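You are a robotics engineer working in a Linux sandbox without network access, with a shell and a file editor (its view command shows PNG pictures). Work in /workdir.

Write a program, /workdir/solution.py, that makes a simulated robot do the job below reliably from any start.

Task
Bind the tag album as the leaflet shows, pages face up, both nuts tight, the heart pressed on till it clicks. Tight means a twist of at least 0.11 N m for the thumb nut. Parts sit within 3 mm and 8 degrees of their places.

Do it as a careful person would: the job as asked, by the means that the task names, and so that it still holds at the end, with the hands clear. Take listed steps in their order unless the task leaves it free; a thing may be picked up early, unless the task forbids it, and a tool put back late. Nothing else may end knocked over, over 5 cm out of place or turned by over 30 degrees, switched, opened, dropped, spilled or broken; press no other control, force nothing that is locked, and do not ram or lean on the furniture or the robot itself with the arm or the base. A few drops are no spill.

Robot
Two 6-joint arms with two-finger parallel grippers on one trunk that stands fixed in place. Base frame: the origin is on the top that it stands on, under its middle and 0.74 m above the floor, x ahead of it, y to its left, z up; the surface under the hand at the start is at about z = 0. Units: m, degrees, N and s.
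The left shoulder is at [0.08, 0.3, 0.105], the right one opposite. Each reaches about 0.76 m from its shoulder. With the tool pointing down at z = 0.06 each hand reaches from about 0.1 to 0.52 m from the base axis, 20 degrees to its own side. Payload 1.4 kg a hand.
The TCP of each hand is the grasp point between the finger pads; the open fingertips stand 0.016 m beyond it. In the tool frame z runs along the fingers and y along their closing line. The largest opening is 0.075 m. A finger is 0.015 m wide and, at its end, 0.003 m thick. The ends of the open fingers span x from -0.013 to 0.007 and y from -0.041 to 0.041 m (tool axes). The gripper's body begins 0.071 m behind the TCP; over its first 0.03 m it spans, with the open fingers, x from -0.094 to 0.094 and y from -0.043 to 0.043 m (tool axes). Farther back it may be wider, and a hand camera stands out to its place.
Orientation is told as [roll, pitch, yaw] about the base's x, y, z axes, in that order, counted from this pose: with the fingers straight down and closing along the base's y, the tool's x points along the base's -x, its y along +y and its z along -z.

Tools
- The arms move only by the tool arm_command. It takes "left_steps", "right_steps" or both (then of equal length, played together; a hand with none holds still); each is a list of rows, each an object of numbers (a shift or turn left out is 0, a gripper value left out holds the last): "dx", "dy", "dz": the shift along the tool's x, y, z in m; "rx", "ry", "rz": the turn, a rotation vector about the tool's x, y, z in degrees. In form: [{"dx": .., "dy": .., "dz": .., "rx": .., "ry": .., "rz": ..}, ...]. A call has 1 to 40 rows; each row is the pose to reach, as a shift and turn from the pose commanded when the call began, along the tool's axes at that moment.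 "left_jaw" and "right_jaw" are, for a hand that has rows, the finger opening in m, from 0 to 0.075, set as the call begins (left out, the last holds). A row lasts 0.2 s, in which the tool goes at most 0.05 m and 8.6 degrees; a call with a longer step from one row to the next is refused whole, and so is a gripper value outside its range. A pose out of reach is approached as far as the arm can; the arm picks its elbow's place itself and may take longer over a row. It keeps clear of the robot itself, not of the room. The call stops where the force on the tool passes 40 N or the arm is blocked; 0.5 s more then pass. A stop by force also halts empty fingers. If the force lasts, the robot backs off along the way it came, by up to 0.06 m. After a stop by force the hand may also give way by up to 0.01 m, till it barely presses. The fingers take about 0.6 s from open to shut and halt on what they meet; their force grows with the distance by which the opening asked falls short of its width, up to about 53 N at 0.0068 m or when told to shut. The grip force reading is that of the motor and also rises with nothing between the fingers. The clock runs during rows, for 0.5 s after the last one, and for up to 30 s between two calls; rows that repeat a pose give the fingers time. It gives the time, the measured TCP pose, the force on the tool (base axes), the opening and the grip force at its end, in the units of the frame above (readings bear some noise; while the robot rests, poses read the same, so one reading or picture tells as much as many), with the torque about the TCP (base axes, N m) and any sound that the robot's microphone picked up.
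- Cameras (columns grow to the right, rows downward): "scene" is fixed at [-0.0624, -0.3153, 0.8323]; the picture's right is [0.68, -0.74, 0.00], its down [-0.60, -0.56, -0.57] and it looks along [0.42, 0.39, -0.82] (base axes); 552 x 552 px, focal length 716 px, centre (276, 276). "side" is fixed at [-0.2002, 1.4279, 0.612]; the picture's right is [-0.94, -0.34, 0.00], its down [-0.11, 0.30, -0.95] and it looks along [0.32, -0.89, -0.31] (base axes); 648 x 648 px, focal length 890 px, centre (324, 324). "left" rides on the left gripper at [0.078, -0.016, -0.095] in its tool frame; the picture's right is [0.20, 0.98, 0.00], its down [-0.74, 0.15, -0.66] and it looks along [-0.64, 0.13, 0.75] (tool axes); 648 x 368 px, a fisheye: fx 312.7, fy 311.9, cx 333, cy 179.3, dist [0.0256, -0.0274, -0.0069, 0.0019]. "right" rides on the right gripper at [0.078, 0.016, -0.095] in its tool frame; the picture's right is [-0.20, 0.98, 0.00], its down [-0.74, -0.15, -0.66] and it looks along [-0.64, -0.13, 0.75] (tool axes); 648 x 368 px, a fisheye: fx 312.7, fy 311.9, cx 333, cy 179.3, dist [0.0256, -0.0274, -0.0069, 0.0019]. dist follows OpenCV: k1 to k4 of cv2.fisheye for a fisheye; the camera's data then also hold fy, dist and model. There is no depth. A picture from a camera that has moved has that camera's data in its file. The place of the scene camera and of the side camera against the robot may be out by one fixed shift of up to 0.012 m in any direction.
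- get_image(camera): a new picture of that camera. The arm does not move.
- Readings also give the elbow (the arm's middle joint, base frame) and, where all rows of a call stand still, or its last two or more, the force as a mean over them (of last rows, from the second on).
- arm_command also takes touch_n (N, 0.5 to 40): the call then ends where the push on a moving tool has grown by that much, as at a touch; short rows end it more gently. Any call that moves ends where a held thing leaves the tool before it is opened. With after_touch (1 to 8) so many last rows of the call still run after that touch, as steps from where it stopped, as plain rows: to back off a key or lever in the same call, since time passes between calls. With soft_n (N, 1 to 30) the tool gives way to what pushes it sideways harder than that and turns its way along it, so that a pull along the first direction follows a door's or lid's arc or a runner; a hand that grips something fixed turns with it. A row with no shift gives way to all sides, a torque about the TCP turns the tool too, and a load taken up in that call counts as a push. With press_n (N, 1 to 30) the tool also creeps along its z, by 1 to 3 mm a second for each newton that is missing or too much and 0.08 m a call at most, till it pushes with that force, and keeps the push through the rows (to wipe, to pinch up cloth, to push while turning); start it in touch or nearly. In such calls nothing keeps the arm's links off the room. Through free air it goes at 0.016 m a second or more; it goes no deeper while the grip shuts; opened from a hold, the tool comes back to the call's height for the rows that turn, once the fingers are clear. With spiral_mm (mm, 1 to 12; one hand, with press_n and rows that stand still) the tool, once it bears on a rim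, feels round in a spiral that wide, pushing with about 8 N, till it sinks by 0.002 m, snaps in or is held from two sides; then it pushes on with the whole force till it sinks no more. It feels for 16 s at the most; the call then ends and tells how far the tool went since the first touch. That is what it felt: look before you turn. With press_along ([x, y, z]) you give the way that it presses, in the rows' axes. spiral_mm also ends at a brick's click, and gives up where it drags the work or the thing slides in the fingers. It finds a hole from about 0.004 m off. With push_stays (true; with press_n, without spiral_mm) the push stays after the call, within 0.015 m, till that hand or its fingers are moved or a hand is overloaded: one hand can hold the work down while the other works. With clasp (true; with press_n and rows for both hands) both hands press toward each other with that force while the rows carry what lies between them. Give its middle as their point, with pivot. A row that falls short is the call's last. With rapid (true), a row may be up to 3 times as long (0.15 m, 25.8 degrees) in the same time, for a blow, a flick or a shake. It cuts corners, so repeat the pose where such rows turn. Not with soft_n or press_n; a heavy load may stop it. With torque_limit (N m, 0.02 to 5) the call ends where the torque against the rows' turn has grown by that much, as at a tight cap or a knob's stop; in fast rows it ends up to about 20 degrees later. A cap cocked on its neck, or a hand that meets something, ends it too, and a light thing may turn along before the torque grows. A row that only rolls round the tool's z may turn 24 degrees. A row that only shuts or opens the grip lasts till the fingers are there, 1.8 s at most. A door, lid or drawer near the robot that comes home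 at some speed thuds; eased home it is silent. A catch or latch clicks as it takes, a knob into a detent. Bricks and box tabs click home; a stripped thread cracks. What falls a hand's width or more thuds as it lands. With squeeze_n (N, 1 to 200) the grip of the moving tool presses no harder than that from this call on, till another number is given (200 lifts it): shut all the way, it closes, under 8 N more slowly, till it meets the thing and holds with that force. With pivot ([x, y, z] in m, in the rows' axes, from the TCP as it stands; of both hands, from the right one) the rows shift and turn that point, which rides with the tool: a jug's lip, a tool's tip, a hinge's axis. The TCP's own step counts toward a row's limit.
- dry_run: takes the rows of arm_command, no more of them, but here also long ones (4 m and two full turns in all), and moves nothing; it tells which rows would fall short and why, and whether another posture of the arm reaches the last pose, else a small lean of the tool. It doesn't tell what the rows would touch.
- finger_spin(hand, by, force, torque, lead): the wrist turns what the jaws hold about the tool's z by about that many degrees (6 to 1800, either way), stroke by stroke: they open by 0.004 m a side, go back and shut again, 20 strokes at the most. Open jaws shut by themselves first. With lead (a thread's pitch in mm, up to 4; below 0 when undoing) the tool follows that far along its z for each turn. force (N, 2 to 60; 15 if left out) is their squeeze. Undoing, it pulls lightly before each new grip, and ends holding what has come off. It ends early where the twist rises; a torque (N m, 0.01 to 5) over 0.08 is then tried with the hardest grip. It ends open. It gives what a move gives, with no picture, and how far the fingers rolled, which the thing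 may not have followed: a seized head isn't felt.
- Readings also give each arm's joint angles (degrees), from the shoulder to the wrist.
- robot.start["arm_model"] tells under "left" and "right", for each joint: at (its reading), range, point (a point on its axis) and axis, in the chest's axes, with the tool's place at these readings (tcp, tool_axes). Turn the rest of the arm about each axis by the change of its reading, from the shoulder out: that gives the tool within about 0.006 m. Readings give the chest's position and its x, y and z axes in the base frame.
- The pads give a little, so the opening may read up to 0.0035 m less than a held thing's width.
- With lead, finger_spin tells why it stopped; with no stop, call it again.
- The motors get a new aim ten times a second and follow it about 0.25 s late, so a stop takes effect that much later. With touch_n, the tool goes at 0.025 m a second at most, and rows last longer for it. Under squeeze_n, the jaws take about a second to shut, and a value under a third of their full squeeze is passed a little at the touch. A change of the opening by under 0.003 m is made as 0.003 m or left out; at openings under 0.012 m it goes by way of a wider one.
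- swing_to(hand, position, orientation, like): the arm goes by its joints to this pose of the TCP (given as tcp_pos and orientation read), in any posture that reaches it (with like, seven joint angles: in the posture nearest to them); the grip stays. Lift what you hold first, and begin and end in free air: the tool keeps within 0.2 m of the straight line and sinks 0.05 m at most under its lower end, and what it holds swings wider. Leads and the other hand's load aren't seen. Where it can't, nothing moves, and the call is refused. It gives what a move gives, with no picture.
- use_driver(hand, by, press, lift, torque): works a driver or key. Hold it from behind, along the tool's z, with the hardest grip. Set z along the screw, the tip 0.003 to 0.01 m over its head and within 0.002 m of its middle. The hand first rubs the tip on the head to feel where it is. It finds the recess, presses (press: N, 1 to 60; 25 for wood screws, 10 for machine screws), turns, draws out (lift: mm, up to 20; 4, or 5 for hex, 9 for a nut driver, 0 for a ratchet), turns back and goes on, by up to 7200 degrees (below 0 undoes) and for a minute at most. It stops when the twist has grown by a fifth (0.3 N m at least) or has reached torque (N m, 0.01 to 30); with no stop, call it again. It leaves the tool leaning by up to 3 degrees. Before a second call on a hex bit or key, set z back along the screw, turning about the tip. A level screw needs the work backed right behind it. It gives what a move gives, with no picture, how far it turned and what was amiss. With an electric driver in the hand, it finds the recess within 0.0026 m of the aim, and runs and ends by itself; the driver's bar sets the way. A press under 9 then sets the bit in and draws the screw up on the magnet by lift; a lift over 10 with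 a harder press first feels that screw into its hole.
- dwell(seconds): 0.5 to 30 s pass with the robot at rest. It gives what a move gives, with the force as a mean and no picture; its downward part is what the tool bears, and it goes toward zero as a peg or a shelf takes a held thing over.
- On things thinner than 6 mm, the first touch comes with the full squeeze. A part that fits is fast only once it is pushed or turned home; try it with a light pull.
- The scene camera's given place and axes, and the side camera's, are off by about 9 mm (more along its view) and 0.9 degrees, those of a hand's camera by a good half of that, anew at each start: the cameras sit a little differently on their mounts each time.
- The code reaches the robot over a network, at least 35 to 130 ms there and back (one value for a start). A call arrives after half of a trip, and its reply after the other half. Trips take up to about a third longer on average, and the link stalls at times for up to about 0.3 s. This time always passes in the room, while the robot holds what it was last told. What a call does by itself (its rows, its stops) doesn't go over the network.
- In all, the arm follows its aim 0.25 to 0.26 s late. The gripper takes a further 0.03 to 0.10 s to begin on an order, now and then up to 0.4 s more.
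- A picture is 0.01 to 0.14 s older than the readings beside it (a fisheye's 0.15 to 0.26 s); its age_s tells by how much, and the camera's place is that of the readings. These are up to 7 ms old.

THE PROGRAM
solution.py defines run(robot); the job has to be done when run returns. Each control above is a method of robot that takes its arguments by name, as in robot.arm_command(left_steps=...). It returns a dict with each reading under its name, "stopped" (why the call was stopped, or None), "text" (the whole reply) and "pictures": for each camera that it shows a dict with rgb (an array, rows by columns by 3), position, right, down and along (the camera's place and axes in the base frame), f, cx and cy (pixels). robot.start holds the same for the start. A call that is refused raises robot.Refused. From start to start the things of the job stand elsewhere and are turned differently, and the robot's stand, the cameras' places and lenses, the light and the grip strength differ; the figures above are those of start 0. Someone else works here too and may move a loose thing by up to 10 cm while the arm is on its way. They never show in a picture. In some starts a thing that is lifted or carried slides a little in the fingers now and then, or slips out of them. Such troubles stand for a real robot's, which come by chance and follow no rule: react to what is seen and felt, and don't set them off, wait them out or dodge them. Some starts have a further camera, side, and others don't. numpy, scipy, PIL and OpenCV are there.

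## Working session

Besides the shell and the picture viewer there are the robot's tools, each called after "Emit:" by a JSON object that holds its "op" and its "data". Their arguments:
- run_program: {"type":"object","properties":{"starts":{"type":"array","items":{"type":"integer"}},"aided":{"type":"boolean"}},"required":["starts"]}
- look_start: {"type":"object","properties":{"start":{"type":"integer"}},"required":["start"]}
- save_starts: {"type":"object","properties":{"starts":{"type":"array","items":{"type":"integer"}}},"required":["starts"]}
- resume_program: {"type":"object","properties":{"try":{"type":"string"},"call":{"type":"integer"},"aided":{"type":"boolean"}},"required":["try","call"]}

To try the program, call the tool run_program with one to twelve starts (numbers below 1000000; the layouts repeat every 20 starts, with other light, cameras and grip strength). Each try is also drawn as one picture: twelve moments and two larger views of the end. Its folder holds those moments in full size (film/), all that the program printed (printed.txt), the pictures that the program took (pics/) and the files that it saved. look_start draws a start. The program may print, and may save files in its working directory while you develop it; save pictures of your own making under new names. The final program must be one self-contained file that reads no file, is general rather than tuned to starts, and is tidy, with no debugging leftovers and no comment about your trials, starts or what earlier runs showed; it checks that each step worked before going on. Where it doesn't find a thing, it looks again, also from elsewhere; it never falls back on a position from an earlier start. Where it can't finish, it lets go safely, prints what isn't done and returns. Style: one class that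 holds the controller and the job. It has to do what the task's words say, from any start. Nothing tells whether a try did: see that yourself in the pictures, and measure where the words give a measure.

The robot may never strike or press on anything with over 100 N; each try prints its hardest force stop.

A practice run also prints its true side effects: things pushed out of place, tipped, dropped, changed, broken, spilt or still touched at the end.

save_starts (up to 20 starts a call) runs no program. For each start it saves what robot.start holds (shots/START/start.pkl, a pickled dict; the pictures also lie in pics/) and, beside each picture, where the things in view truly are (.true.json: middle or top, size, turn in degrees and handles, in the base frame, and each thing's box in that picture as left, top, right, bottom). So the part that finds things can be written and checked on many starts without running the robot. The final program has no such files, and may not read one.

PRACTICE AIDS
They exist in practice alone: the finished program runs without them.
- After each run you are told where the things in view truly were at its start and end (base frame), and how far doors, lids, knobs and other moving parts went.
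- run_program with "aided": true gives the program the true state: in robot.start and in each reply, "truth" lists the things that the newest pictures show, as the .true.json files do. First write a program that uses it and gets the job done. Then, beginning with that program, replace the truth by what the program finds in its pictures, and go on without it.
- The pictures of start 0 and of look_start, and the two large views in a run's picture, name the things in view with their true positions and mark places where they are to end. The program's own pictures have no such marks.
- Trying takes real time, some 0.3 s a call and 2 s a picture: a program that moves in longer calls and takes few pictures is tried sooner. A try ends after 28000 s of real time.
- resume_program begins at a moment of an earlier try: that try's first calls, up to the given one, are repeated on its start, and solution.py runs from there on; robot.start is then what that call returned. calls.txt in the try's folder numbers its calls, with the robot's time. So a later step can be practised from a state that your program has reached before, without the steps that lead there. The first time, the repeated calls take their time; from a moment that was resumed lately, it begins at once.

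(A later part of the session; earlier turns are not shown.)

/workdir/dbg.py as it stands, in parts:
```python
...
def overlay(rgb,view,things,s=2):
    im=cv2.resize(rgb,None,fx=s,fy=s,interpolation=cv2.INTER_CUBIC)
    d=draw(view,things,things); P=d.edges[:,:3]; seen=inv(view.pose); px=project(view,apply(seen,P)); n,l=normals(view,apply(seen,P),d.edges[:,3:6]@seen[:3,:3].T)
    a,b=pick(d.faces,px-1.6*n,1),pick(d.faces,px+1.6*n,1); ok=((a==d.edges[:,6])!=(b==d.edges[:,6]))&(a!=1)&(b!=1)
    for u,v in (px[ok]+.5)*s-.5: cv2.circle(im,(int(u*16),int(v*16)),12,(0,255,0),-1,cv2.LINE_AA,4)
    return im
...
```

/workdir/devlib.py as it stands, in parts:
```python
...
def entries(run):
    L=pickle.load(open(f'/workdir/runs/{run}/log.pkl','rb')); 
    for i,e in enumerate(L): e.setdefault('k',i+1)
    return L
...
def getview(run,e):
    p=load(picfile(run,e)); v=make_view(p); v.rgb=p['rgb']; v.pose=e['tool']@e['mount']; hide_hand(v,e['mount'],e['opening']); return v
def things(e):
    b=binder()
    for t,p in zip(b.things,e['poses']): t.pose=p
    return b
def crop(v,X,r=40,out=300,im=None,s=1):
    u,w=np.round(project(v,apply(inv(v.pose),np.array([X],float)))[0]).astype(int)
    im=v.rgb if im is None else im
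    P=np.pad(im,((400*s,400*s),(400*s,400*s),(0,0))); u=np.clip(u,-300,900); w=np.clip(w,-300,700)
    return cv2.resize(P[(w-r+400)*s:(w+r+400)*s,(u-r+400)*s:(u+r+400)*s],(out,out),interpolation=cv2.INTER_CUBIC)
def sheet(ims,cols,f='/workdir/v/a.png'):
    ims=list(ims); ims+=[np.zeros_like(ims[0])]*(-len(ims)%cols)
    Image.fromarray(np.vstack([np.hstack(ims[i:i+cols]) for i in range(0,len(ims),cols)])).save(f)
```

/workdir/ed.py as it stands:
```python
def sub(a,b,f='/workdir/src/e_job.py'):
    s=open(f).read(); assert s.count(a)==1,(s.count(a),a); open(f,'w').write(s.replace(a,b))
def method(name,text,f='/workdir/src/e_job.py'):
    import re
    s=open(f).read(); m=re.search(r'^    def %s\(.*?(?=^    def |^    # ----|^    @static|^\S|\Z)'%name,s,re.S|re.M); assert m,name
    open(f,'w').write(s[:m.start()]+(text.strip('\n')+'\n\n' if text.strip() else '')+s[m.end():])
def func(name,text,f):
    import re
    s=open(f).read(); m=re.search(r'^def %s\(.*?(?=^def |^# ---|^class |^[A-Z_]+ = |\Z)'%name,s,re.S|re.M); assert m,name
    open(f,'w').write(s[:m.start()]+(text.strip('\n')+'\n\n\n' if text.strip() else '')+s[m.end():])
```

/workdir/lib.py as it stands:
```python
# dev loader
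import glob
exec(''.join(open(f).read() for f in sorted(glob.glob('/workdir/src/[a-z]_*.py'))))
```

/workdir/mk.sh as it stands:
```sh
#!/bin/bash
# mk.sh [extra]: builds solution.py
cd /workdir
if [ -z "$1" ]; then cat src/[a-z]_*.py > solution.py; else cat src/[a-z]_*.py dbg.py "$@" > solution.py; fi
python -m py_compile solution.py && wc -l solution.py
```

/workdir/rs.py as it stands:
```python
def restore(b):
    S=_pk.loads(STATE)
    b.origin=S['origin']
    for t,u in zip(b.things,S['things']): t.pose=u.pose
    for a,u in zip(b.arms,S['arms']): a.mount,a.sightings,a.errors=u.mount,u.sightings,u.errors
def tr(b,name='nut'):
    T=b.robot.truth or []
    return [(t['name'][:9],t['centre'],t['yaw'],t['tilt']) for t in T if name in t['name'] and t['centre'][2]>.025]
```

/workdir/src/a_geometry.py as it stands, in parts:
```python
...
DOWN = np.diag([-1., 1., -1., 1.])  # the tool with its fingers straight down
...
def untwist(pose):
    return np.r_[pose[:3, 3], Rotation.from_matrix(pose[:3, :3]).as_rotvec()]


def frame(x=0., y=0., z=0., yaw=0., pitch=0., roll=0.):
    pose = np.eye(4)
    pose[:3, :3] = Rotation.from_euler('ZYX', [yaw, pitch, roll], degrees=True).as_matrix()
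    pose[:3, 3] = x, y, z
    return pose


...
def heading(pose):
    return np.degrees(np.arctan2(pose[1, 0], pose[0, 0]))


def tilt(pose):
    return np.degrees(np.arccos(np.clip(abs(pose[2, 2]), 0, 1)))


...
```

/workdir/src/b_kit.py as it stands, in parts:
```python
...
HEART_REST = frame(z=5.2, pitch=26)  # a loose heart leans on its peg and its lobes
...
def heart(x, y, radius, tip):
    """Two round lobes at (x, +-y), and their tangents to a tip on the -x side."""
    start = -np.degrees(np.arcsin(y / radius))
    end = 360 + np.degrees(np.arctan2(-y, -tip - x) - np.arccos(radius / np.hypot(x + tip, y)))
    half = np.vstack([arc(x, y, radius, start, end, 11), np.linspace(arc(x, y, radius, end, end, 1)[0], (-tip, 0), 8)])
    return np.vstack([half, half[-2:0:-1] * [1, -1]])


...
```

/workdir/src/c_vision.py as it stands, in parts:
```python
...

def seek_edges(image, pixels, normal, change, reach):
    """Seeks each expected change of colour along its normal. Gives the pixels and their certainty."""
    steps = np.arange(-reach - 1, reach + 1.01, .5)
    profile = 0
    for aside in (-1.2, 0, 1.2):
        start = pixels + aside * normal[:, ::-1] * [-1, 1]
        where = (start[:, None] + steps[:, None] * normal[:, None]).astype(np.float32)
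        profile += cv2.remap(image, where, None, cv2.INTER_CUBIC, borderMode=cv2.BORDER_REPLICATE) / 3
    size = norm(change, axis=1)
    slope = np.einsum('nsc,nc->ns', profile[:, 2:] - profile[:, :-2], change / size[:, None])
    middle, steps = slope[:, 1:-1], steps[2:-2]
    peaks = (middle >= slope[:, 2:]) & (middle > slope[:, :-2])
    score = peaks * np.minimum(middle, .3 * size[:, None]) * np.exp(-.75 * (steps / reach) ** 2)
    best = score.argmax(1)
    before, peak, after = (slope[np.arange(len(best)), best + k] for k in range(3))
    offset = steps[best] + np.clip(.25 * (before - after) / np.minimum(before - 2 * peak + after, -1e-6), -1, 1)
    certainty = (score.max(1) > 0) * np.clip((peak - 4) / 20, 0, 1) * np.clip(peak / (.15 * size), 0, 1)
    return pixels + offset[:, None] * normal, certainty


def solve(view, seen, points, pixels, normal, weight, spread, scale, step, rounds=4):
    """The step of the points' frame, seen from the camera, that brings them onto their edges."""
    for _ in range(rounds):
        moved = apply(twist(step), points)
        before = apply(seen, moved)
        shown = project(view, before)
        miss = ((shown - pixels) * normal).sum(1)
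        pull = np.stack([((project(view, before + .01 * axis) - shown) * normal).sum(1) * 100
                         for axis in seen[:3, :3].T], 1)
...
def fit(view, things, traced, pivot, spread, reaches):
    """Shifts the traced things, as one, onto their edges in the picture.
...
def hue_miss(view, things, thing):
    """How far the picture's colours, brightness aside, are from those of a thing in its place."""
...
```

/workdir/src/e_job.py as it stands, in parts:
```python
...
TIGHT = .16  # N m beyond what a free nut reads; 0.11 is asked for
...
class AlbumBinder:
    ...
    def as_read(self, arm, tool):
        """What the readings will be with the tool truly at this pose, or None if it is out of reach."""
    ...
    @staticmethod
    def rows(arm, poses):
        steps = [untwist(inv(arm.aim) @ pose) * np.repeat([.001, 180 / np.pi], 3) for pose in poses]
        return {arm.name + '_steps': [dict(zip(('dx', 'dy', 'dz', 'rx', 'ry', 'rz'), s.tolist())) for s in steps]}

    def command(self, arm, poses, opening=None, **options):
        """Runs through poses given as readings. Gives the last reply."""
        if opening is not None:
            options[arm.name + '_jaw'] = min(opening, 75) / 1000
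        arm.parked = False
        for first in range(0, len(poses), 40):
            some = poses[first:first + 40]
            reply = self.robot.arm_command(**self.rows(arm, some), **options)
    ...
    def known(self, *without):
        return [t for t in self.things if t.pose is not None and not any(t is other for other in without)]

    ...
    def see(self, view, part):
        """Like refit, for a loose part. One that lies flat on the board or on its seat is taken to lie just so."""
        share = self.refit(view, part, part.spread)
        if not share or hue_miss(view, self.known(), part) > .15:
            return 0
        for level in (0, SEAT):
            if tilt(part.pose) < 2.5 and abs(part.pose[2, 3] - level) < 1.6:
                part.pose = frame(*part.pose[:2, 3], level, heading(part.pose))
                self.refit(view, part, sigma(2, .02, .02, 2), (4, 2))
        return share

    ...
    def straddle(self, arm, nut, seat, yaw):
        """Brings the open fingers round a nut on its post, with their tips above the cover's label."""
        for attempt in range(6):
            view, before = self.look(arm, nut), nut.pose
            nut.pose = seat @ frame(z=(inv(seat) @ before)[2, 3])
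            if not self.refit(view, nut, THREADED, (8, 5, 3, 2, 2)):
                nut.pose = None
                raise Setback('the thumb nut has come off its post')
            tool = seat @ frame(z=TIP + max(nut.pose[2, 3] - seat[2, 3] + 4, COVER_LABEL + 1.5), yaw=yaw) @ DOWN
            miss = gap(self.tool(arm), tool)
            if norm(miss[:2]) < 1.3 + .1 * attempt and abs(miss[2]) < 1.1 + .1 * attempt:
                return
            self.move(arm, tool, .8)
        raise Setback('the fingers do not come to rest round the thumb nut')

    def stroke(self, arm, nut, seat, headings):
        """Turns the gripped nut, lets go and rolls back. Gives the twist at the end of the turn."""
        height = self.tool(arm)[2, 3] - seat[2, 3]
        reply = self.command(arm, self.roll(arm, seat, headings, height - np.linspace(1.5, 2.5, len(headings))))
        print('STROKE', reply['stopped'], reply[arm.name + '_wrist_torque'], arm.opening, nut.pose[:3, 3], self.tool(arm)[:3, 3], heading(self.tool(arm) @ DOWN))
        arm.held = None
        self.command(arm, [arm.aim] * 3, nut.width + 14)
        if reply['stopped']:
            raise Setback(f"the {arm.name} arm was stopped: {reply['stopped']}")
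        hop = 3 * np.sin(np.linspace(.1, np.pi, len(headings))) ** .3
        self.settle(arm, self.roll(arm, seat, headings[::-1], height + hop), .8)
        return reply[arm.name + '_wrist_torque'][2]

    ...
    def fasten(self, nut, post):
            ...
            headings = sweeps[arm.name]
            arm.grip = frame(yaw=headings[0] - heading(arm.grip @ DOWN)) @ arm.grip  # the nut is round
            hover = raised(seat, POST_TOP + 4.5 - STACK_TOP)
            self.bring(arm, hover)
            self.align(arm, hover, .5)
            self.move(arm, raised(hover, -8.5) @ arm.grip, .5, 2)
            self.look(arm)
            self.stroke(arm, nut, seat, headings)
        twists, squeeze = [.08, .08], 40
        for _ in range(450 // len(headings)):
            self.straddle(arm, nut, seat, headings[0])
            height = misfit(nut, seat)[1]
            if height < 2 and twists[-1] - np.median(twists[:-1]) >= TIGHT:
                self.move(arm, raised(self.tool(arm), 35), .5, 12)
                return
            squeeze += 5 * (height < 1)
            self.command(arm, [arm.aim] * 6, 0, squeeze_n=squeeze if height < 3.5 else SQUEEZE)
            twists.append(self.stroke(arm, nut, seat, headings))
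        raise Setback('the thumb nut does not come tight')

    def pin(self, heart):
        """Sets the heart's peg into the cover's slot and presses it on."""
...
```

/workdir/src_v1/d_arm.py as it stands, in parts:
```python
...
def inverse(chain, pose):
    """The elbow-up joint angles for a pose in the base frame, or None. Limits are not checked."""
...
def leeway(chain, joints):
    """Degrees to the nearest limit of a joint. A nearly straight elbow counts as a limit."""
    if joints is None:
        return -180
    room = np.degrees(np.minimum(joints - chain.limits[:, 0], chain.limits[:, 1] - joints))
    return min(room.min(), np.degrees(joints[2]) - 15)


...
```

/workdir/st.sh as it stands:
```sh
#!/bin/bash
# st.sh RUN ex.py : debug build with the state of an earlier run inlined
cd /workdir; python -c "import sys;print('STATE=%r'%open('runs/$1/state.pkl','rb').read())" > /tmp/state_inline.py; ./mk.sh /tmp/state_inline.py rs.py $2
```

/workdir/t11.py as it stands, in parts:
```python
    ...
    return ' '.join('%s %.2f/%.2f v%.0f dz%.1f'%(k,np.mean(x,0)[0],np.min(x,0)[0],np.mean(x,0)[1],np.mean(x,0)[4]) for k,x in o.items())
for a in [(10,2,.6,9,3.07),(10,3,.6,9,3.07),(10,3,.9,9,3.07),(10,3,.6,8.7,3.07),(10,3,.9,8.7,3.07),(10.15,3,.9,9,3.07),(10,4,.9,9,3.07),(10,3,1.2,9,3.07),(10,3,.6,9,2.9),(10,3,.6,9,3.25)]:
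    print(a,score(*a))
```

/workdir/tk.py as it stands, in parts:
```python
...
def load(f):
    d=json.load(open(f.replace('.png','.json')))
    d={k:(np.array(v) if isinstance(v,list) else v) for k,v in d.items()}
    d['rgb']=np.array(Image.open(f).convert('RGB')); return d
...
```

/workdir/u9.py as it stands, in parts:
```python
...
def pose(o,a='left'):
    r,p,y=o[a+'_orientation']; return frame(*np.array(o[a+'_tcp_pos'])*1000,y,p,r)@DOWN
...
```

Emit:
{"op": "resume_program", "data": {"try": "014_start0", "call": 278, "aided": true}}

```text
start 0: the program ran to its end; ended at 1419 s after 288 calls; force stops 0; side effects: none; picture: runs/026_start0/film.png
truly, at the start (base frame, m): spine strip middle [0.307, -0.045, 0.021], turned 0.0 degrees; album page middle [0.377, 0.27, 0.022], turned -90.0 degrees; spine strip middle [0.307, -0.091, 0.021], turned 0.0 degrees; album page middle [0.277, 0.27, 0.022], turned -90.0 degrees; spine strip middle [0.307, -0.137, 0.021], turned 0.0 degrees; album page middle [0.472, 0.27, 0.022], turned -90.0 degrees; spine strip middle [0.307, -0.183, 0.021], turned 0.0 degrees; album front cover middle [0.467, -0.125, 0.023], turned -90.0 degrees; thumb nut middle [0.415, -0.004, 0.017], turned -146.0 degrees; thumb nut middle [0.505, 0.083, 0.017], turned 89.0 degrees; heart brad middle [0.417, 0.07, 0.018], turned 41.0 degrees; folded teal t-shirt middle [0.332, -0.334, 0.03], turned -89.0 degrees; folded teal t-shirt middle [0.338, -0.329, 0.01], turned -91.0 degrees; yellow t-shirt middle [0.364, 0.483, 0.037], its own corners (two of the hem, then the upper outer ends) [[0.378, 0.434, 0.005], [0.318, 0.452, 0.006], [0.277, 0.481, 0.005], [0.377, 0.518, 0.006]], the middle of its top edge [0.318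, 0.465, 0.051], 18% lying open; t-shirt basket middle [0.352, 0.48, 0.033], turned 0.0 degrees; album kit board middle [0.372, 0.07, 0.01], turned -90.0 degrees
truly, at the end (base frame, m): album page middle [0.337, 0.07, 0.021], turned -90.0 degrees; album page middle [0.337, 0.071, 0.028], turned -90.0 degrees; album page middle [0.337, 0.071, 0.035], turned -91.0 degrees; album front cover middle [0.337, 0.071, 0.043], turned -91.0 degrees; thumb nut middle [0.356, 0.03, 0.047], turned 178.0 degrees; thumb nut middle [0.356, 0.11, 0.047], turned -106.0 degrees; heart brad middle [0.417, 0.07, 0.018], turned 41.0 degrees; album kit board middle [0.372, 0.07, 0.01], turned -90.0 degrees; album back cover middle [0.337, 0.07, 0.029], turned -91.0 degrees; folded teal t-shirt middle [0.332, -0.334, 0.03], turned -89.0 degrees; folded teal t-shirt middle [0.338, -0.329, 0.01], turned -91.0 degrees; album leaflet middle [0.638, 0.053, 0.133], turned -91.0 degrees; yellow t-shirt middle [0.364, 0.483, 0.037], its own corners (two of the hem, then the upper outer ends) [[0.378, 0.434, 0.005], [0.318, 0.452, 0.006], [0.277, 0.481, 0.005], [0.377, 0.518, 0.006]], the middle of its top edge [0.318, 0.465, 0.051], 18% lying open; t-shirt basket middle [0.352, 0.48, 0.033], turned 0.0 degrees
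.02  34.42] [-16.44 -40.17  55.5 ] -95.02307208402027
STROKE None [-0.02, -0.03, 0.04] 18.9 [-16.   -40.09  34.17] [-17.05 -40.79  56.39] -94.821691093472
STROKE None [-0.07, -0.07, 0.03] 18.9 [-16.02 -40.05  33.48] [-16.63 -41.38  55.47] -95.12085156063921
STROKE None [0.11, 0.2, -0.02] 18.599999999999998 [-15.98 -40.12  33.36] [-16.33 -39.74  53.9 ] -94.8180616364451
STROKE None [0.02, -0.01, 0.06] 18.599999999999998 [-16.01 -40.07  33.3 ] [-16.45 -41.25  55.89] -94.82230403221752
STROKE None [-0.07, 0.05, 0.04] 18.9 [-15.99 -40.09  32.89] [-17.13 -41.44  54.46] -94.71728682389403
STROKE None [0.03, 0.06, 0.06] 18.599999999999998 [-15.99 -40.12  32.33] [-16.84 -40.78  55.48] -94.81442871942824
STROKE None [0.0, -0.03, 0.07] 18.599999999999998 [-16.01 -40.09  32.07] [-16.73 -41.18  55.37] -95.11366718225274
STROKE None [-0.03, 0.03, 0.21] 18.599999999999998 [-16.01 -40.09  31.93] [-17.13 -41.89  53.58] -93.92078050803048
STROKE None [0.01, -0.05, 0.04] 18.9 [-15.99 -40.13  31.82] [-16.82 -41.06  54.68] -94.60812057564678
STROKE None [-0.04, 0.0, 0.17] 18.599999999999998 [-15.97 -40.14  31.12] [-17.03 -41.13  54.08] -93.80952744143542
STROKE None [0.02, -0.05, 0.32] 18.599999999999998 [-16.01 -40.08  30.92] [-17.04 -39.14  55.22] -92.60749898805018
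END [-15.98 -40.16  31.2 ] [('thumb nut', [0.356, 0.03, 0.047], 178.0, 0), ('thumb nut', [0.356, 0.11, 0.047], -106.0, 0)] 1402.7 279
TAKE 286 heart left grip [-1.14  0.   18.51] [180.  26.   0.]
  look 288 left True tcp [42.67  6.27 48.19] err [0.57 0.64 0.45] [0.06 0.07 0.06]
Traceback (most recent call last):
  File "solution.py", line 1350, in run
    try: main(b)
         ~~~~^^^
  File "solution.py", line 1369, in main
    b.pin(b.heart)
    ~~~~~^^^^^^^^^
  File "solution.py", line 1256, in pin
    arm, goal = self.fetch(heart, [self.cover.pose @ slot], heart.grips, self.arms)
                ~~~~~~~~~~^^^^^^^^^^^^^^^^^^^^^^^^^^^^^^^^^^^^^^^^^^^^^^^^^^^^^^^^^
  File "solution.py", line 1094, in fetch
    self.take(detour[0], part, detour[1])
    ~~~~~~~~~^^^^^^^^^^^^^^^^^^^^^^^^^^^^
  File "solution.py", line 1337, in take
    super().take(arm,part,grip); print('  held: opening %.1f grip'%arm.opening,arm.grip[:3,3],Rotation.from_matrix((arm.grip@DOWN)[:3,:3]).as_euler('ZYX',degrees=True))
    ~~~~~~~~~~~~^^^^^^^^^^^^^^^
  File "solution.py", line 1049, in take
    raise Setback(f'the {part.name} is no longer where it was')
<run_path>.Setback: the heart is no longer where it was

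cpu 34.617305001 t 1418.4
```

```bash
cd /workdir; cat runs/026_start0/printed.txt | grep -v '^right_\|^chest\|^left_el\|^left_j\|^left j\|^right j'| cut -c1-200
```

```text
TAKE 6 thumb nut left grip [ 0.  0. 20.] [90.  0.  0.]
  held: opening 19.2 grip [-0.05  0.5  20.26] [90.07  0.09 -0.2 ]
STROKE None [-0.06, 0.02, 0.07] 19.2 [-16.18  39.38  37.39] [-15.9   40.39  56.29] -145.14010931179524
STROKE None [0.07, 0.06, 0.03] 19.2 [-16.04  39.96  36.22] [-15.48  41.28  55.99] -145.14312723032927
STROKE None [-0.08, -0.02, 0.05] 19.2 [-16.01  39.95  35.47] [-15.86  41.38  55.87] -144.94248828372662
STROKE None [-0.01, -0.03, 0.11] 19.2 [-16.1   39.95  34.9 ] [-15.69  41.35  54.49] -144.64404604731988
STROKE None [-0.03, 0.06, 0.03] 19.2 [-16.03  39.95  34.27] [-16.51  40.23  56.26] -145.24233733976433
STROKE None [0.08, 0.15, 0.05] 18.599999999999998 [-15.97  39.96  33.65] [-16.    40.45  54.89] -145.2399487283843
STROKE None [-0.1, 0.02, 0.06] 18.599999999999998 [-16.06  39.96  33.07] [-15.79  41.43  54.98] -145.1383727599856
STROKE None [0.04, -0.06, -0.01] 18.599999999999998 [-15.98  39.95  32.26] [-15.39  41.93  54.6 ] -145.2401278375672
STROKE None [-0.08, -0.02, 0.2] 18.9 [-15.93  39.95  31.58] [-15.42  41.33  54.08] -143.9383615434021
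STROKE None [-0.14, -0.04, 0.24] 18.599999999999998 [-15.96  39.96  31.14] [-14.73  41.43  55.19] -143.43671661686966
END [-16.    39.96  30.88] [('thumb nut', [0.356, 0.11, 0.047], -106.0, 0)] 958.0 93
TAKE 114 thumb nut left grip [ 0.  0. 20.] [-150.    0.    0.]
  held: opening 19.2 grip [ 0.03 -0.06 18.25] [-150.04    1.22   -0.13]
STROKE None [0.03, -0.09, 0.05] 19.2 [-15.65 -40.51  36.2 ] [-16.92 -40.54  54.08] -94.63852037859817
STROKE None [0.03, -0.06, 0.05] 19.2 [-16.   -40.1   36.24] [-16.83 -40.61  57.19] -94.82978281777582
STROKE None [-0.01, -0.04, 0.05] 18.9 [-16.   -40.08  35.86] [-16.74 -41.49  56.88] -94.93097332781768
STROKE None [0.04, -0.03, 0.04] 19.2 [-16.03 -40.02  35.76] [-16.43 -41.31  57.58] -94.72810356066482
STROKE None [-0.03, -0.09, 0.07] 19.2 [-16.   -40.11  35.22] [-16.42 -41.6   56.18] -94.62629137238736
STROKE None [-0.01, -0.07, 0.04] 18.9 [-16.01 -40.07  35.2 ] [-16.93 -41.32  57.27] -94.72578058284722
STROKE None [0.06, -0.03, 0.07] 18.9 [-15.99 -40.13  34.85] [-16.56 -40.88  56.51] -94.92659237687326
STROKE None [0.06, 0.06, 0.04] 19.2 [-16.03 -40.02  34.59] [-16.25 -40.9   57.  ] -94.92339235578565
STROKE None [0.05, -0.03, 0.03] 18.9 [-16.03 -40.02  34.42] [-16.44 -40.17  55.5 ] -95.02307208402027
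STROKE None [-0.02, -0.03, 0.04] 18.9 [-16.   -40.09  34.17] [-17.05 -40.79  56.39] -94.821691093472
STROKE None [-0.07, -0.07, 0.03] 18.9 [-16.02 -40.05  33.48] [-16.63 -41.38  55.47] -95.12085156063921
STROKE None [0.11, 0.2, -0.02] 18.599999999999998 [-15.98 -40.12  33.36] [-16.33 -39.74  53.9 ] -94.8180616364451
STROKE None [0.02, -0.01, 0.06] 18.599999999999998 [-16.01 -40.07  33.3 ] [-16.45 -41.25  55.89] -94.82230403221752
STROKE None [-0.07, 0.05, 0.04] 18.9 [-15.99 -40.09  32.89] [-17.13 -41.44  54.46] -94.71728682389403
STROKE None [0.03, 0.06, 0.06] 18.599999999999998 [-15.99 -40.12  32.33] [-16.84 -40.78  55.48] -94.81442871942824
STROKE None [0.0, -0.03, 0.07] 18.599999999999998 [-16.01 -40.09  32.07] [-16.73 -41.18  55.37] -95.11366718225274
STROKE None [-0.03, 0.03, 0.21] 18.599999999999998 [-16.01 -40.09  31.93] [-17.13 -41.89  53.58] -93.92078050803048
STROKE None [0.01, -0.05, 0.04] 18.9 [-15.99 -40.13  31.82] [-16.82 -41.06  54.68] -94.60812057564678
STROKE None [-0.04, 0.0, 0.17] 18.599999999999998 [-15.97 -40.14  31.12] [-17.03 -41.13  54.08] -93.80952744143542
STROKE None [0.02, -0.05, 0.32] 18.599999999999998 [-16.01 -40.08  30.92] [-17.04 -39.14  55.22] -92.60749898805018
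END [-15.98 -40.16  31.2 ] [('thumb nut', [0.356, 0.03, 0.047], 178.0, 0), ('thumb nut', [0.356, 0.11, 0.047], -106.0, 0)] 1402.7 279
TAKE 286 heart left grip [-1.14  0.   18.51] [180.  26.   0.]
  look 288 left True tcp [42.67  6.27 48.19] err [0.57 0.64 0.45] [0.06 0.07 0.06]
Traceback (most recent call last):
  File "solution.py", line 1350, in run
    try: main(b)
         ~~~~^^^
  File "solution.py", line 1369, in main
    b.pin(b.heart)
    ~~~~~^^^^^^^^^
  File "solution.py", line 1256, in pin
    arm, goal = self.fetch(heart, [self.cover.pose @ slot], heart.grips, self.arms)
                ~~~~~~~~~~^^^^^^^^^^^^^^^^^^^^^^^^^^^^^^^^^^^^^^^^^^^^^^^^^^^^^^^^^
  File "solution.py", line 1094, in fetch
    self.take(detour[0], part, detour[1])
    ~~~~~~~~~^^^^^^^^^^^^^^^^^^^^^^^^^^^^
  File "solution.py", line 1337, in take
    super().take(arm,part,grip); print('  held: opening %.1f grip'%arm.opening,arm.grip[:3,3],Rotation.from_matrix((arm.grip@DOWN)[:3,:3]).as_euler('ZYX',degrees=True))
    ~~~~~~~~~~~~^^^^^^^^^^^^^^^
  File "solution.py", line 1049, in take
    raise Setback(f'the {part.name} is no longer where it was')
<run_path>.Setback: the heart is no longer where it was

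cpu 34.617305001 t 1418.4
```

```bash
cd /workdir; cat > t10.py <<'E'
from devlib import *
run='026_start0'; L=entries(run); E={e['n']:e for e in L}
e=E[288]; v=getview(run,e); b=things(L[-2]); p=b.heart
print(p.pose[:3,3],heading(p.pose))
o=[crop(v,p.pose[:3,3],62,372),crop(v,p.pose[:3,3],62,372,overlay(v.rgb,v,b.known(),3),3)]
s,a,vis=fit(v,b.known(),[p],p.pose,p.spread,(10,6,3,2,2)); p.pose=s@p.pose
print(a,vis,p.pose[:3,3],heading(p.pose),tilt(p.pose),hue_miss(v,b.known(),p))
o+=[crop(v,p.pose[:3,3],62,372,overlay(v.rgb,v,b.known(),3),3),cv2.resize(v.rgb,(372,372))]
sheet(o,4)
S=pickle.load(open(f'runs/{run}/state.pkl','rb')); b.origin=S['origin']; b.arms=S['arms']
seat=frame(-16,-40,30.5)
for arm in b.arms:
    print(arm.name,[(y,round(leeway(arm.chain,inverse(arm.chain,b.as_read(arm,seat@frame(z=z,yaw=y)@DOWN))),0)) if b.as_read(arm,seat@frame(z=z,yaw=y)@DOWN) is not None else None for z in (24,49) for y in range(-180,180,30)])
for n,k,kw,o in pickle.load(open(f'runs/{run}/calls.pkl','rb')):
    if k=='dry_run' and n>90: print(n,list(kw)[0],o['text'][:200])
E
python t10.py
```

```text
[45.28 -1.04  5.44] 130.73969249680837
[1.9] [31.08] [45.23 -1.37  5.57] 130.65053825104084 25.948971593684238 0.1608190376003365
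left [(-180, np.float64(-14.0)), (-150, np.float64(17.0)), (-120, np.float64(17.0)), (-90, np.float64(14.0)), (-60, np.float64(12.0)), (-30, np.float64(12.0)), (0, np.float64(14.0)), (30, np.float64(17.0)), (60, np.float64(19.0)), (90, np.float64(-10.0)), (120, np.float64(-43.0)), (150, np.float64(-48.0)), (-180, np.float64(-15.0)), (-150, np.float64(14.0)), (-120, np.float64(11.0)), (-90, np.float64(8.0)), (-60, np.float64(6.0)), (-30, np.float64(6.0)), (0, np.float64(8.0)), (30, np.float64(11.0)), (60, np.float64(14.0)), (90, np.float64(-10.0)), (120, np.float64(-43.0)), (150, np.float64(-48.0))]
right [(-180, np.float64(-7.0)), (-150, np.float64(-39.0)), (-120, np.float64(-51.0)), (-90, np.float64(-19.0)), (-60, np.float64(13.0)), (-30, np.float64(10.0)), (0, np.float64(5.0)), (30, np.float64(1.0)), (60, np.float64(-0.0)), (90, np.float64(3.0)), (120, np.float64(8.0)), (150, np.float64(13.0)), (-180, np.float64(-7.0)), (-150, np.float64(-39.0)), (-120, np.float64(-51.0)), (-90, np.float64(-18.0)), (-60, np.float64(9.0)), (-30, np.float64(4.0)), (0, np.float64(-2.0)), (30, np.float64(-9.0)), None, (90, np.float64(-5.0)), (120, np.float64(2.0)), (150, np.float64(7.0))]
94 left_steps every row is in reach
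95 left_steps every row is in reach
96 left_steps left hand would fall short: row 8, 9, 10, 11, 12, 13, 14, 15, 16, 17 (row 8: joint 6 at its end (1 is at the shoulder); short by 0.01 m and 171.0 degrees; another posture of the arm reaches the last p
97 left_steps every row is in reach
98 left_steps every row is in reach
99 left_steps left hand would fall short: row 9, 10, 11, 12, 13, 14, 15, 16, 17 (row 9: joint 6 at its end (1 is at the shoulder); short by 0.012 m and 160.0 degrees; another posture of the arm reaches the last pos
100 left_steps every row is in reach
101 left_steps every row is in reach
102 left_steps left hand would fall short: row 9, 10, 11, 12, 13, 14, 15, 16, 17 (row 9: joint 6 at its end (1 is at the shoulder); short by 0.011 m and 175.0 degrees; another posture of the arm reaches the last pos
103 left_steps every row is in reach
104 left_steps every row is in reach
105 left_steps left hand would fall short: row 10, 11, 12, 13, 14, 15, 16, 17 (row 10: joint 6 at its end (1 is at the shoulder); short by 0.012 m and 169.0 degrees; another posture of the arm reaches the last pose)
106 left_steps every row is in reach
107 left_steps every row is in reach
108 left_steps every row is in reach
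110 right_steps every row is in reach
111 right_steps every row is in reach
112 right_steps every row is in reach
113 left_steps every row is in reach
114 left_steps every row is in reach
280 left_steps every row is in reach
281 left_steps every row is in reach
283 right_steps every row is in reach
284 right_steps every row is in reach
285 left_steps every row is in reach
286 left_steps every row is in reach
```

View /workdir/v/a.png

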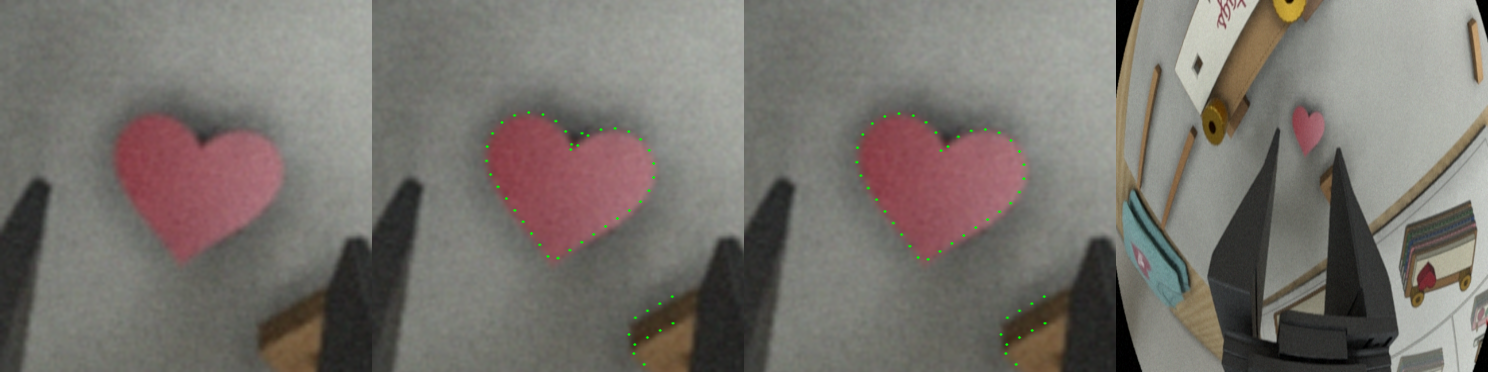

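```bash
cd /workdir; python - <<'E'
from ed import *
func('seek_edges','''
def seek_edges(image, pixels, normal, change, reach):
    """Seeks each expected change of colour along its normal. Gives the pixels and their certainty.

    Where gloss or shadow upsets the brightness, the change of tint alone may tell the edge.
    """
    steps = np.arange(-reach - 1, reach + 1.01, .5)
    profile = 0
    for aside in (-1.2, 0, 1.2):
        start = pixels + aside * normal[:, ::-1] * [-1, 1]
        where = (start[:, None] + steps[:, None] * normal[:, None]).astype(np.float32)
        profile += cv2.remap(image, where, None, cv2.INTER_CUBIC, borderMode=cv2.BORDER_REPLICATE) / 3
    steps, each, found = steps[2:-2], np.arange(len(pixels)), []
    tint = change - change.mean(1, keepdims=True)
    for sought, trust in ((change, 1), (tint, .8 * (norm(tint, axis=1) > 50))):
        size = norm(sought, axis=1) + 1e-9
        slope = np.einsum('nsc,nc->ns', profile[:, 2:] - profile[:, :-2], sought / size[:, None])
        middle = slope[:, 1:-1]
        peaks = (middle >= slope[:, 2:]) & (middle > slope[:, :-2])
        score = peaks * np.minimum(middle, .3 * size[:, None]) * np.exp(-.75 * (steps / reach) ** 2)
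        best = score.argmax(1)
        before, peak, after = (slope[each, best + k] for k in range(3))
        offset = steps[best] + np.clip(.25 * (before - after) / np.minimum(before - 2 * peak + after, -1e-6), -1, 1)
        clear = np.clip((peak - 4) / (20 if sought is change else 10), 0, 1) * np.clip(peak / (.15 * size), 0, 1)
        found.append((offset, trust * (score.max(1) > 0) * clear))
    offset, certainty = np.where(found[0][1] >= found[1][1], *found)
    return pixels + offset[:, None] * normal, certainty
''','src/c_vision.py')
method('rows','''
    def rows(arm, poses):
        """The poses as steps from the aim. Turns go on past half a circle."""
        steps = [np.zeros(6)]
        for pose in poses:
            step = untwist(inv(arm.aim) @ pose) * np.repeat([.001, 180 / np.pi], 3)
            if norm(step[3:] - steps[-1][3:]) > 180:
                step[3:] *= 1 - 360 / norm(step[3:])
            steps.append(step)
        return {arm.name + '_steps': [dict(zip(('dx', 'dy', 'dz', 'rx', 'ry', 'rz'), s.tolist())) for s in steps[1:]]}
''')
sub("hue_miss(view, self.known(), part) > .15:","hue_miss(view, self.known(), part) > (.23 if part is self.heart else .15):")
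sub("height - np.linspace(1.5, 2.5, len(headings))","height - np.linspace(.3, 1, len(headings))")
sub("COVER_LABEL + 1.5), yaw=yaw)","COVER_LABEL + 1.8), yaw=yaw)")
sub("twists, squeeze = [.08, .08], 40","twists, squeeze = [.08] * 3, 40")
sub("if height < 2 and twists[-1] - np.median(twists[:-1]) >= TIGHT:","if height < 2 and min(twists[-2:]) - np.median(twists[:-2]) >= TIGHT:")
E
./mk.sh; cat lib.py | head -20; python t10.py | head -2; python - <<'E'
s=open('/workdir/t11.py').read()
s=s[:s.index("for a in [")]+'''for a in [(10,3,.6,9,3.07),(9.8,3,.6,9,3.07)]:
    print(a,score(*a))
'''
open('/workdir/t11.py','w').write(s)
E
python t11.py; grep -n '^[0-9]* ' runs/026_start0/calls.txt | sed -n '555,567p'
```

```text
1309 solution.py
# dev loader
import glob
exec(''.join(open(f).read() for f in sorted(glob.glob('/workdir/src/[a-z]_*.py'))))
[45.28 -1.04  5.44] 130.73969249680837
[17.93] [31.51] [45.64 -1.33  5.76] 130.74100029768897 25.85520177636406 0.16112948566766266
Counter({'held': 15, 'board': 13, 'post': 11})
(10, 3, 0.6, 9, 3.07) board 0.80/0.73 v21 dz0.1 held 0.84/0.82 v14 dz0.5 post 0.81/0.73 v25 dz-0.0
(9.8, 3, 0.6, 9, 3.07) board 0.80/0.62 v21 dz0.1 held 0.84/0.82 v15 dz0.4 post 0.82/0.72 v26 dz0.0
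555:555 1398.0 s arm_command
556:556 1398.1 s get_image
557:557 1402.7 s arm_command
558:558 1403.3 s dry_run
559:559 1403.4 s dry_run
560:560 1410.6 s arm_command
561:561 1410.7 s dry_run
562:562 1410.9 s dry_run
563:563 1411.2 s dry_run
564:564 1411.4 s dry_run
565:565 1418.4 s arm_command
566:566 1418.5 s get_image
```

```bash
cd /workdir; python - <<'E'
from ed import *
sub("""    for sought, trust in ((change, 1), (tint, .8 * (norm(tint, axis=1) > 50))):""","""    for sought, faint, trust in ((change, 20, 1), (.6 * tint, 10, .9 * (norm(tint, axis=1) > 50))):""",'src/c_vision.py')
sub("np.clip((peak - 4) / (20 if sought is change else 10), 0, 1)","np.clip((peak - 4) / faint, 0, 1)",'src/c_vision.py')
E
python t10.py | head -2
cat > ex9.py <<'E'
def main(b):
    restore(b)
    b.heart.pose=frame(45.3,-1,0,130.7)@HEART_REST
    b.pin(b.heart)
E
./st.sh 026_start0 ex9.py
```

```text
[45.28 -1.04  5.44] 130.73969249680837
[21.77] [31.51] [45.63 -1.27  5.77] 130.64271207230908 25.75049523090155 0.16112948566766266
1379 solution.py
```

Emit:
{"op": "resume_program", "data": {"try": "026_start0", "call": 557, "aided": true}}

```text
start 0: the program ran to its end; ended at 1422 s after 10 calls; force stops 0; side effects: none; picture: runs/027_start0/film.png
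truly, at the start (base frame, m): spine strip middle [0.307, -0.045, 0.021], turned 0.0 degrees; album page middle [0.377, 0.27, 0.022], turned -90.0 degrees; spine strip middle [0.307, -0.091, 0.021], turned 0.0 degrees; album page middle [0.277, 0.27, 0.022], turned -90.0 degrees; spine strip middle [0.307, -0.137, 0.021], turned 0.0 degrees; album page middle [0.472, 0.27, 0.022], turned -90.0 degrees; spine strip middle [0.307, -0.183, 0.021], turned 0.0 degrees; album front cover middle [0.467, -0.125, 0.023], turned -90.0 degrees; thumb nut middle [0.415, -0.004, 0.017], turned -146.0 degrees; thumb nut middle [0.505, 0.083, 0.017], turned 89.0 degrees; heart brad middle [0.417, 0.07, 0.018], turned 41.0 degrees; folded teal t-shirt middle [0.332, -0.334, 0.03], turned -89.0 degrees; folded teal t-shirt middle [0.338, -0.329, 0.01], turned -91.0 degrees; yellow t-shirt middle [0.364, 0.483, 0.037], its own corners (two of the hem, then the upper outer ends) [[0.378, 0.434, 0.005], [0.318, 0.452, 0.006], [0.277, 0.481, 0.005], [0.377, 0.518, 0.006]], the middle of its top edge [0.318, 0.465, 0.051], 18% lying open; t-shirt basket middle [0.352, 0.48, 0.033], turned 0.0 degrees; album kit board middle [0.372, 0.07, 0.01], turned -90.0 degrees
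truly, at the end (base frame, m): album page middle [0.337, 0.07, 0.021], turned -90.0 degrees; album page middle [0.337, 0.071, 0.028], turned -90.0 degrees; album page middle [0.337, 0.071, 0.035], turned -91.0 degrees; album front cover middle [0.337, 0.071, 0.043], turned -91.0 degrees; thumb nut middle [0.356, 0.03, 0.047], turned 178.0 degrees; thumb nut middle [0.356, 0.11, 0.047], turned -106.0 degrees; heart brad middle [0.417, 0.07, 0.018], turned 41.0 degrees; album kit board middle [0.372, 0.07, 0.01], turned -90.0 degrees; album back cover middle [0.337, 0.07, 0.029], turned -91.0 degrees; folded teal t-shirt middle [0.332, -0.334, 0.03], turned -89.0 degrees; folded teal t-shirt middle [0.338, -0.329, 0.01], turned -91.0 degrees; album leaflet middle [0.638, 0.053, 0.133], turned -91.0 degrees; yellow t-shirt middle [0.364, 0.483, 0.037], its own corners (two of the hem, then the upper outer ends) [[0.378, 0.434, 0.005], [0.318, 0.452, 0.006], [0.277, 0.481, 0.005], [0.377, 0.518, 0.006]], the middle of its top edge [0.318, 0.465, 0.051], 18% lying open; t-shirt basket middle [0.352, 0.48, 0.033], turned 0.0 degrees
TAKE 8 heart left grip [-1.14  0.   18.51] [180.  26.   0.]
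  look 10 left True tcp [40.65  3.98 45.88] err [-0.32 -0.09 -0.14] [-0.04  0.13  0.02]
Traceback (most recent call last):
  File "solution.py", line 1364, in run
    try: main(b)
         ~~~~^^^
  File "solution.py", line 1379, in main
    b.pin(b.heart)
    ~~~~~^^^^^^^^^
  File "solution.py", line 1270, in pin
    arm, goal = self.fetch(heart, [self.cover.pose @ slot], heart.grips, self.arms)
                ~~~~~~~~~~^^^^^^^^^^^^^^^^^^^^^^^^^^^^^^^^^^^^^^^^^^^^^^^^^^^^^^^^^
  File "solution.py", line 1108, in fetch
    self.take(detour[0], part, detour[1])
    ~~~~~~~~~^^^^^^^^^^^^^^^^^^^^^^^^^^^^
  File "solution.py", line 1351, in take
    super().take(arm,part,grip); print('  held: opening %.1f grip'%arm.opening,arm.grip[:3,3],Rotation.from_matrix((arm.grip@DOWN)[:3,:3]).as_euler('ZYX',degrees=True))
    ~~~~~~~~~~~~^^^^^^^^^^^^^^^
  File "solution.py", line 1063, in take
    raise Setback(f'the {part.name} is no longer where it was')
<run_path>.Setback: the heart is no longer where it was

cpu 1.777732964 t 1421.7
```

```bash
cd /workdir; cat runs/027_start0/printed.txt | grep -v '^right_\|^chest\|^left_el\|^left_j\|^left j\|^right j'| cut -c1-200
```

```text
TAKE 8 heart left grip [-1.14  0.   18.51] [180.  26.   0.]
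  look 10 left True tcp [40.65  3.98 45.88] err [-0.32 -0.09 -0.14] [-0.04  0.13  0.02]
Traceback (most recent call last):
  File "solution.py", line 1364, in run
    try: main(b)
         ~~~~^^^
  File "solution.py", line 1379, in main
    b.pin(b.heart)
    ~~~~~^^^^^^^^^
  File "solution.py", line 1270, in pin
    arm, goal = self.fetch(heart, [self.cover.pose @ slot], heart.grips, self.arms)
                ~~~~~~~~~~^^^^^^^^^^^^^^^^^^^^^^^^^^^^^^^^^^^^^^^^^^^^^^^^^^^^^^^^^
  File "solution.py", line 1108, in fetch
    self.take(detour[0], part, detour[1])
    ~~~~~~~~~^^^^^^^^^^^^^^^^^^^^^^^^^^^^
  File "solution.py", line 1351, in take
    super().take(arm,part,grip); print('  held: opening %.1f grip'%arm.opening,arm.grip[:3,3],Rotation.from_matrix((arm.grip@DOWN)[:3,:3]).as_euler('ZYX',degrees=True))
    ~~~~~~~~~~~~^^^^^^^^^^^^^^^
  File "solution.py", line 1063, in take
    raise Setback(f'the {part.name} is no longer where it was')
<run_path>.Setback: the heart is no longer where it was

cpu 1.777732964 t 1421.7
```

```bash
cd /workdir; cat > t10.py <<'E'
from devlib import *
o=[]
for run,n in (('026_start0',288),('027_start0',10)):
    L=entries(run); E={e['n']:e for e in L}
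    e=E[n]; v=getview(run,e); b=things(e); p=b.heart; p.pose=frame(45.3,-1,0,130.7)@HEART_REST
    o+=[crop(v,p.pose[:3,3],45,372),crop(v,p.pose[:3,3],45,372,overlay(v.rgb,v,b.known(),4),4)]
    s,a,vis=fit(v,b.known(),[p],p.pose,p.spread,(10,6,3,2,2)); p.pose=s@p.pose
    print(a,vis,p.pose[:3,3],heading(p.pose),tilt(p.pose),hue_miss(v,b.known(),p))
    o+=[crop(v,p.pose[:3,3],45,372,overlay(v.rgb,v,b.known(),4),4)]
    im=np.clip(128+3*(v.image-v.image.mean(2,keepdims=True)),0,255).astype(np.uint8)
    o+=[crop(v,p.pose[:3,3],45,372,overlay(im,v,b.known(),4),4)]
sheet(o,4)
E
python t10.py
```

```text
[22.24] [32.2] [46.21 -0.98  5.64] 130.87633047363653 26.063040843732562 0.16032820479416143
[15.27] [30.32] [46.17 -1.02  5.59] 130.89385397030856 25.953684790691337 0.2035757335573426
```

View /workdir/v/a.png

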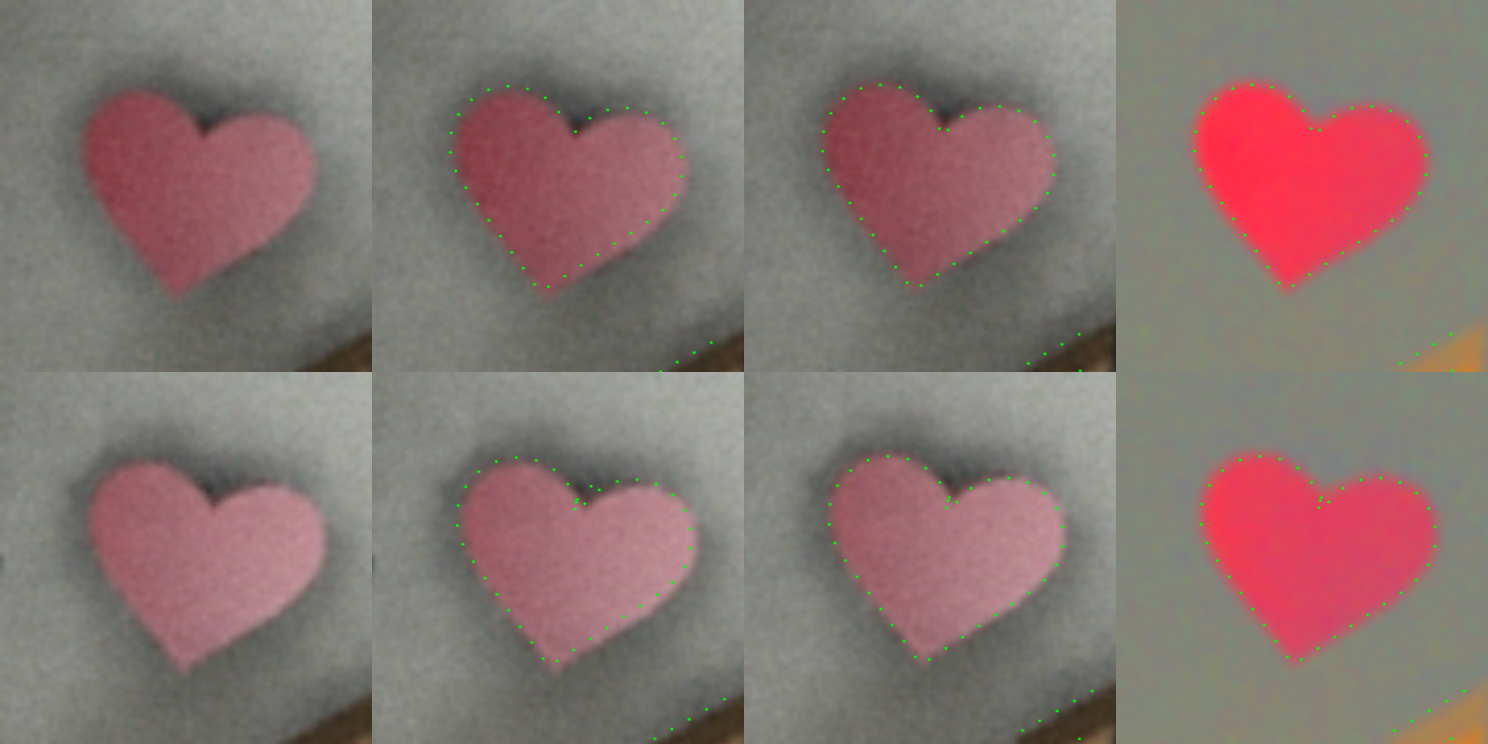

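```bash
cd /workdir; python - <<'E'
from ed import *
sub("""for sought, faint, trust in ((change, 20, 1), (.6 * tint, 10, .9 * (norm(tint, axis=1) > 50))):""","""for sought, noise, trust in ((change, 4, 1), (.4 * tint, 1.2, .85 * (norm(tint, axis=1) > 50))):""",'src/c_vision.py')
sub("np.clip((peak - 4) / faint, 0, 1)","np.clip((peak / noise - 1) / 5, 0, 1)",'src/c_vision.py')
sub("(.23 if part is self.heart else .15)","(.25 if part is self.heart else .15)")
E
python t10.py; python t11.py; ./st.sh 026_start0 ex9.py
```

```text
[27.57] [33.] [46.26 -0.92  5.74] 130.93414058925325 26.24040192554915 0.16081461883999834
[24.96] [31.04] [46.26 -0.99  5.76] 130.97662526126223 26.125650913973622 0.20356868407095358
Counter({'held': 15, 'board': 13, 'post': 11})
(10, 3, 0.6, 9, 3.07) board 0.87/0.80 v21 dz0.1 held 0.87/0.82 v16 dz0.5 post 0.83/0.75 v28 dz-0.0
(9.8, 3, 0.6, 9, 3.07) board 0.89/0.79 v22 dz0.1 held 0.87/0.83 v17 dz0.4 post 0.84/0.75 v29 dz0.0
1379 solution.py
```

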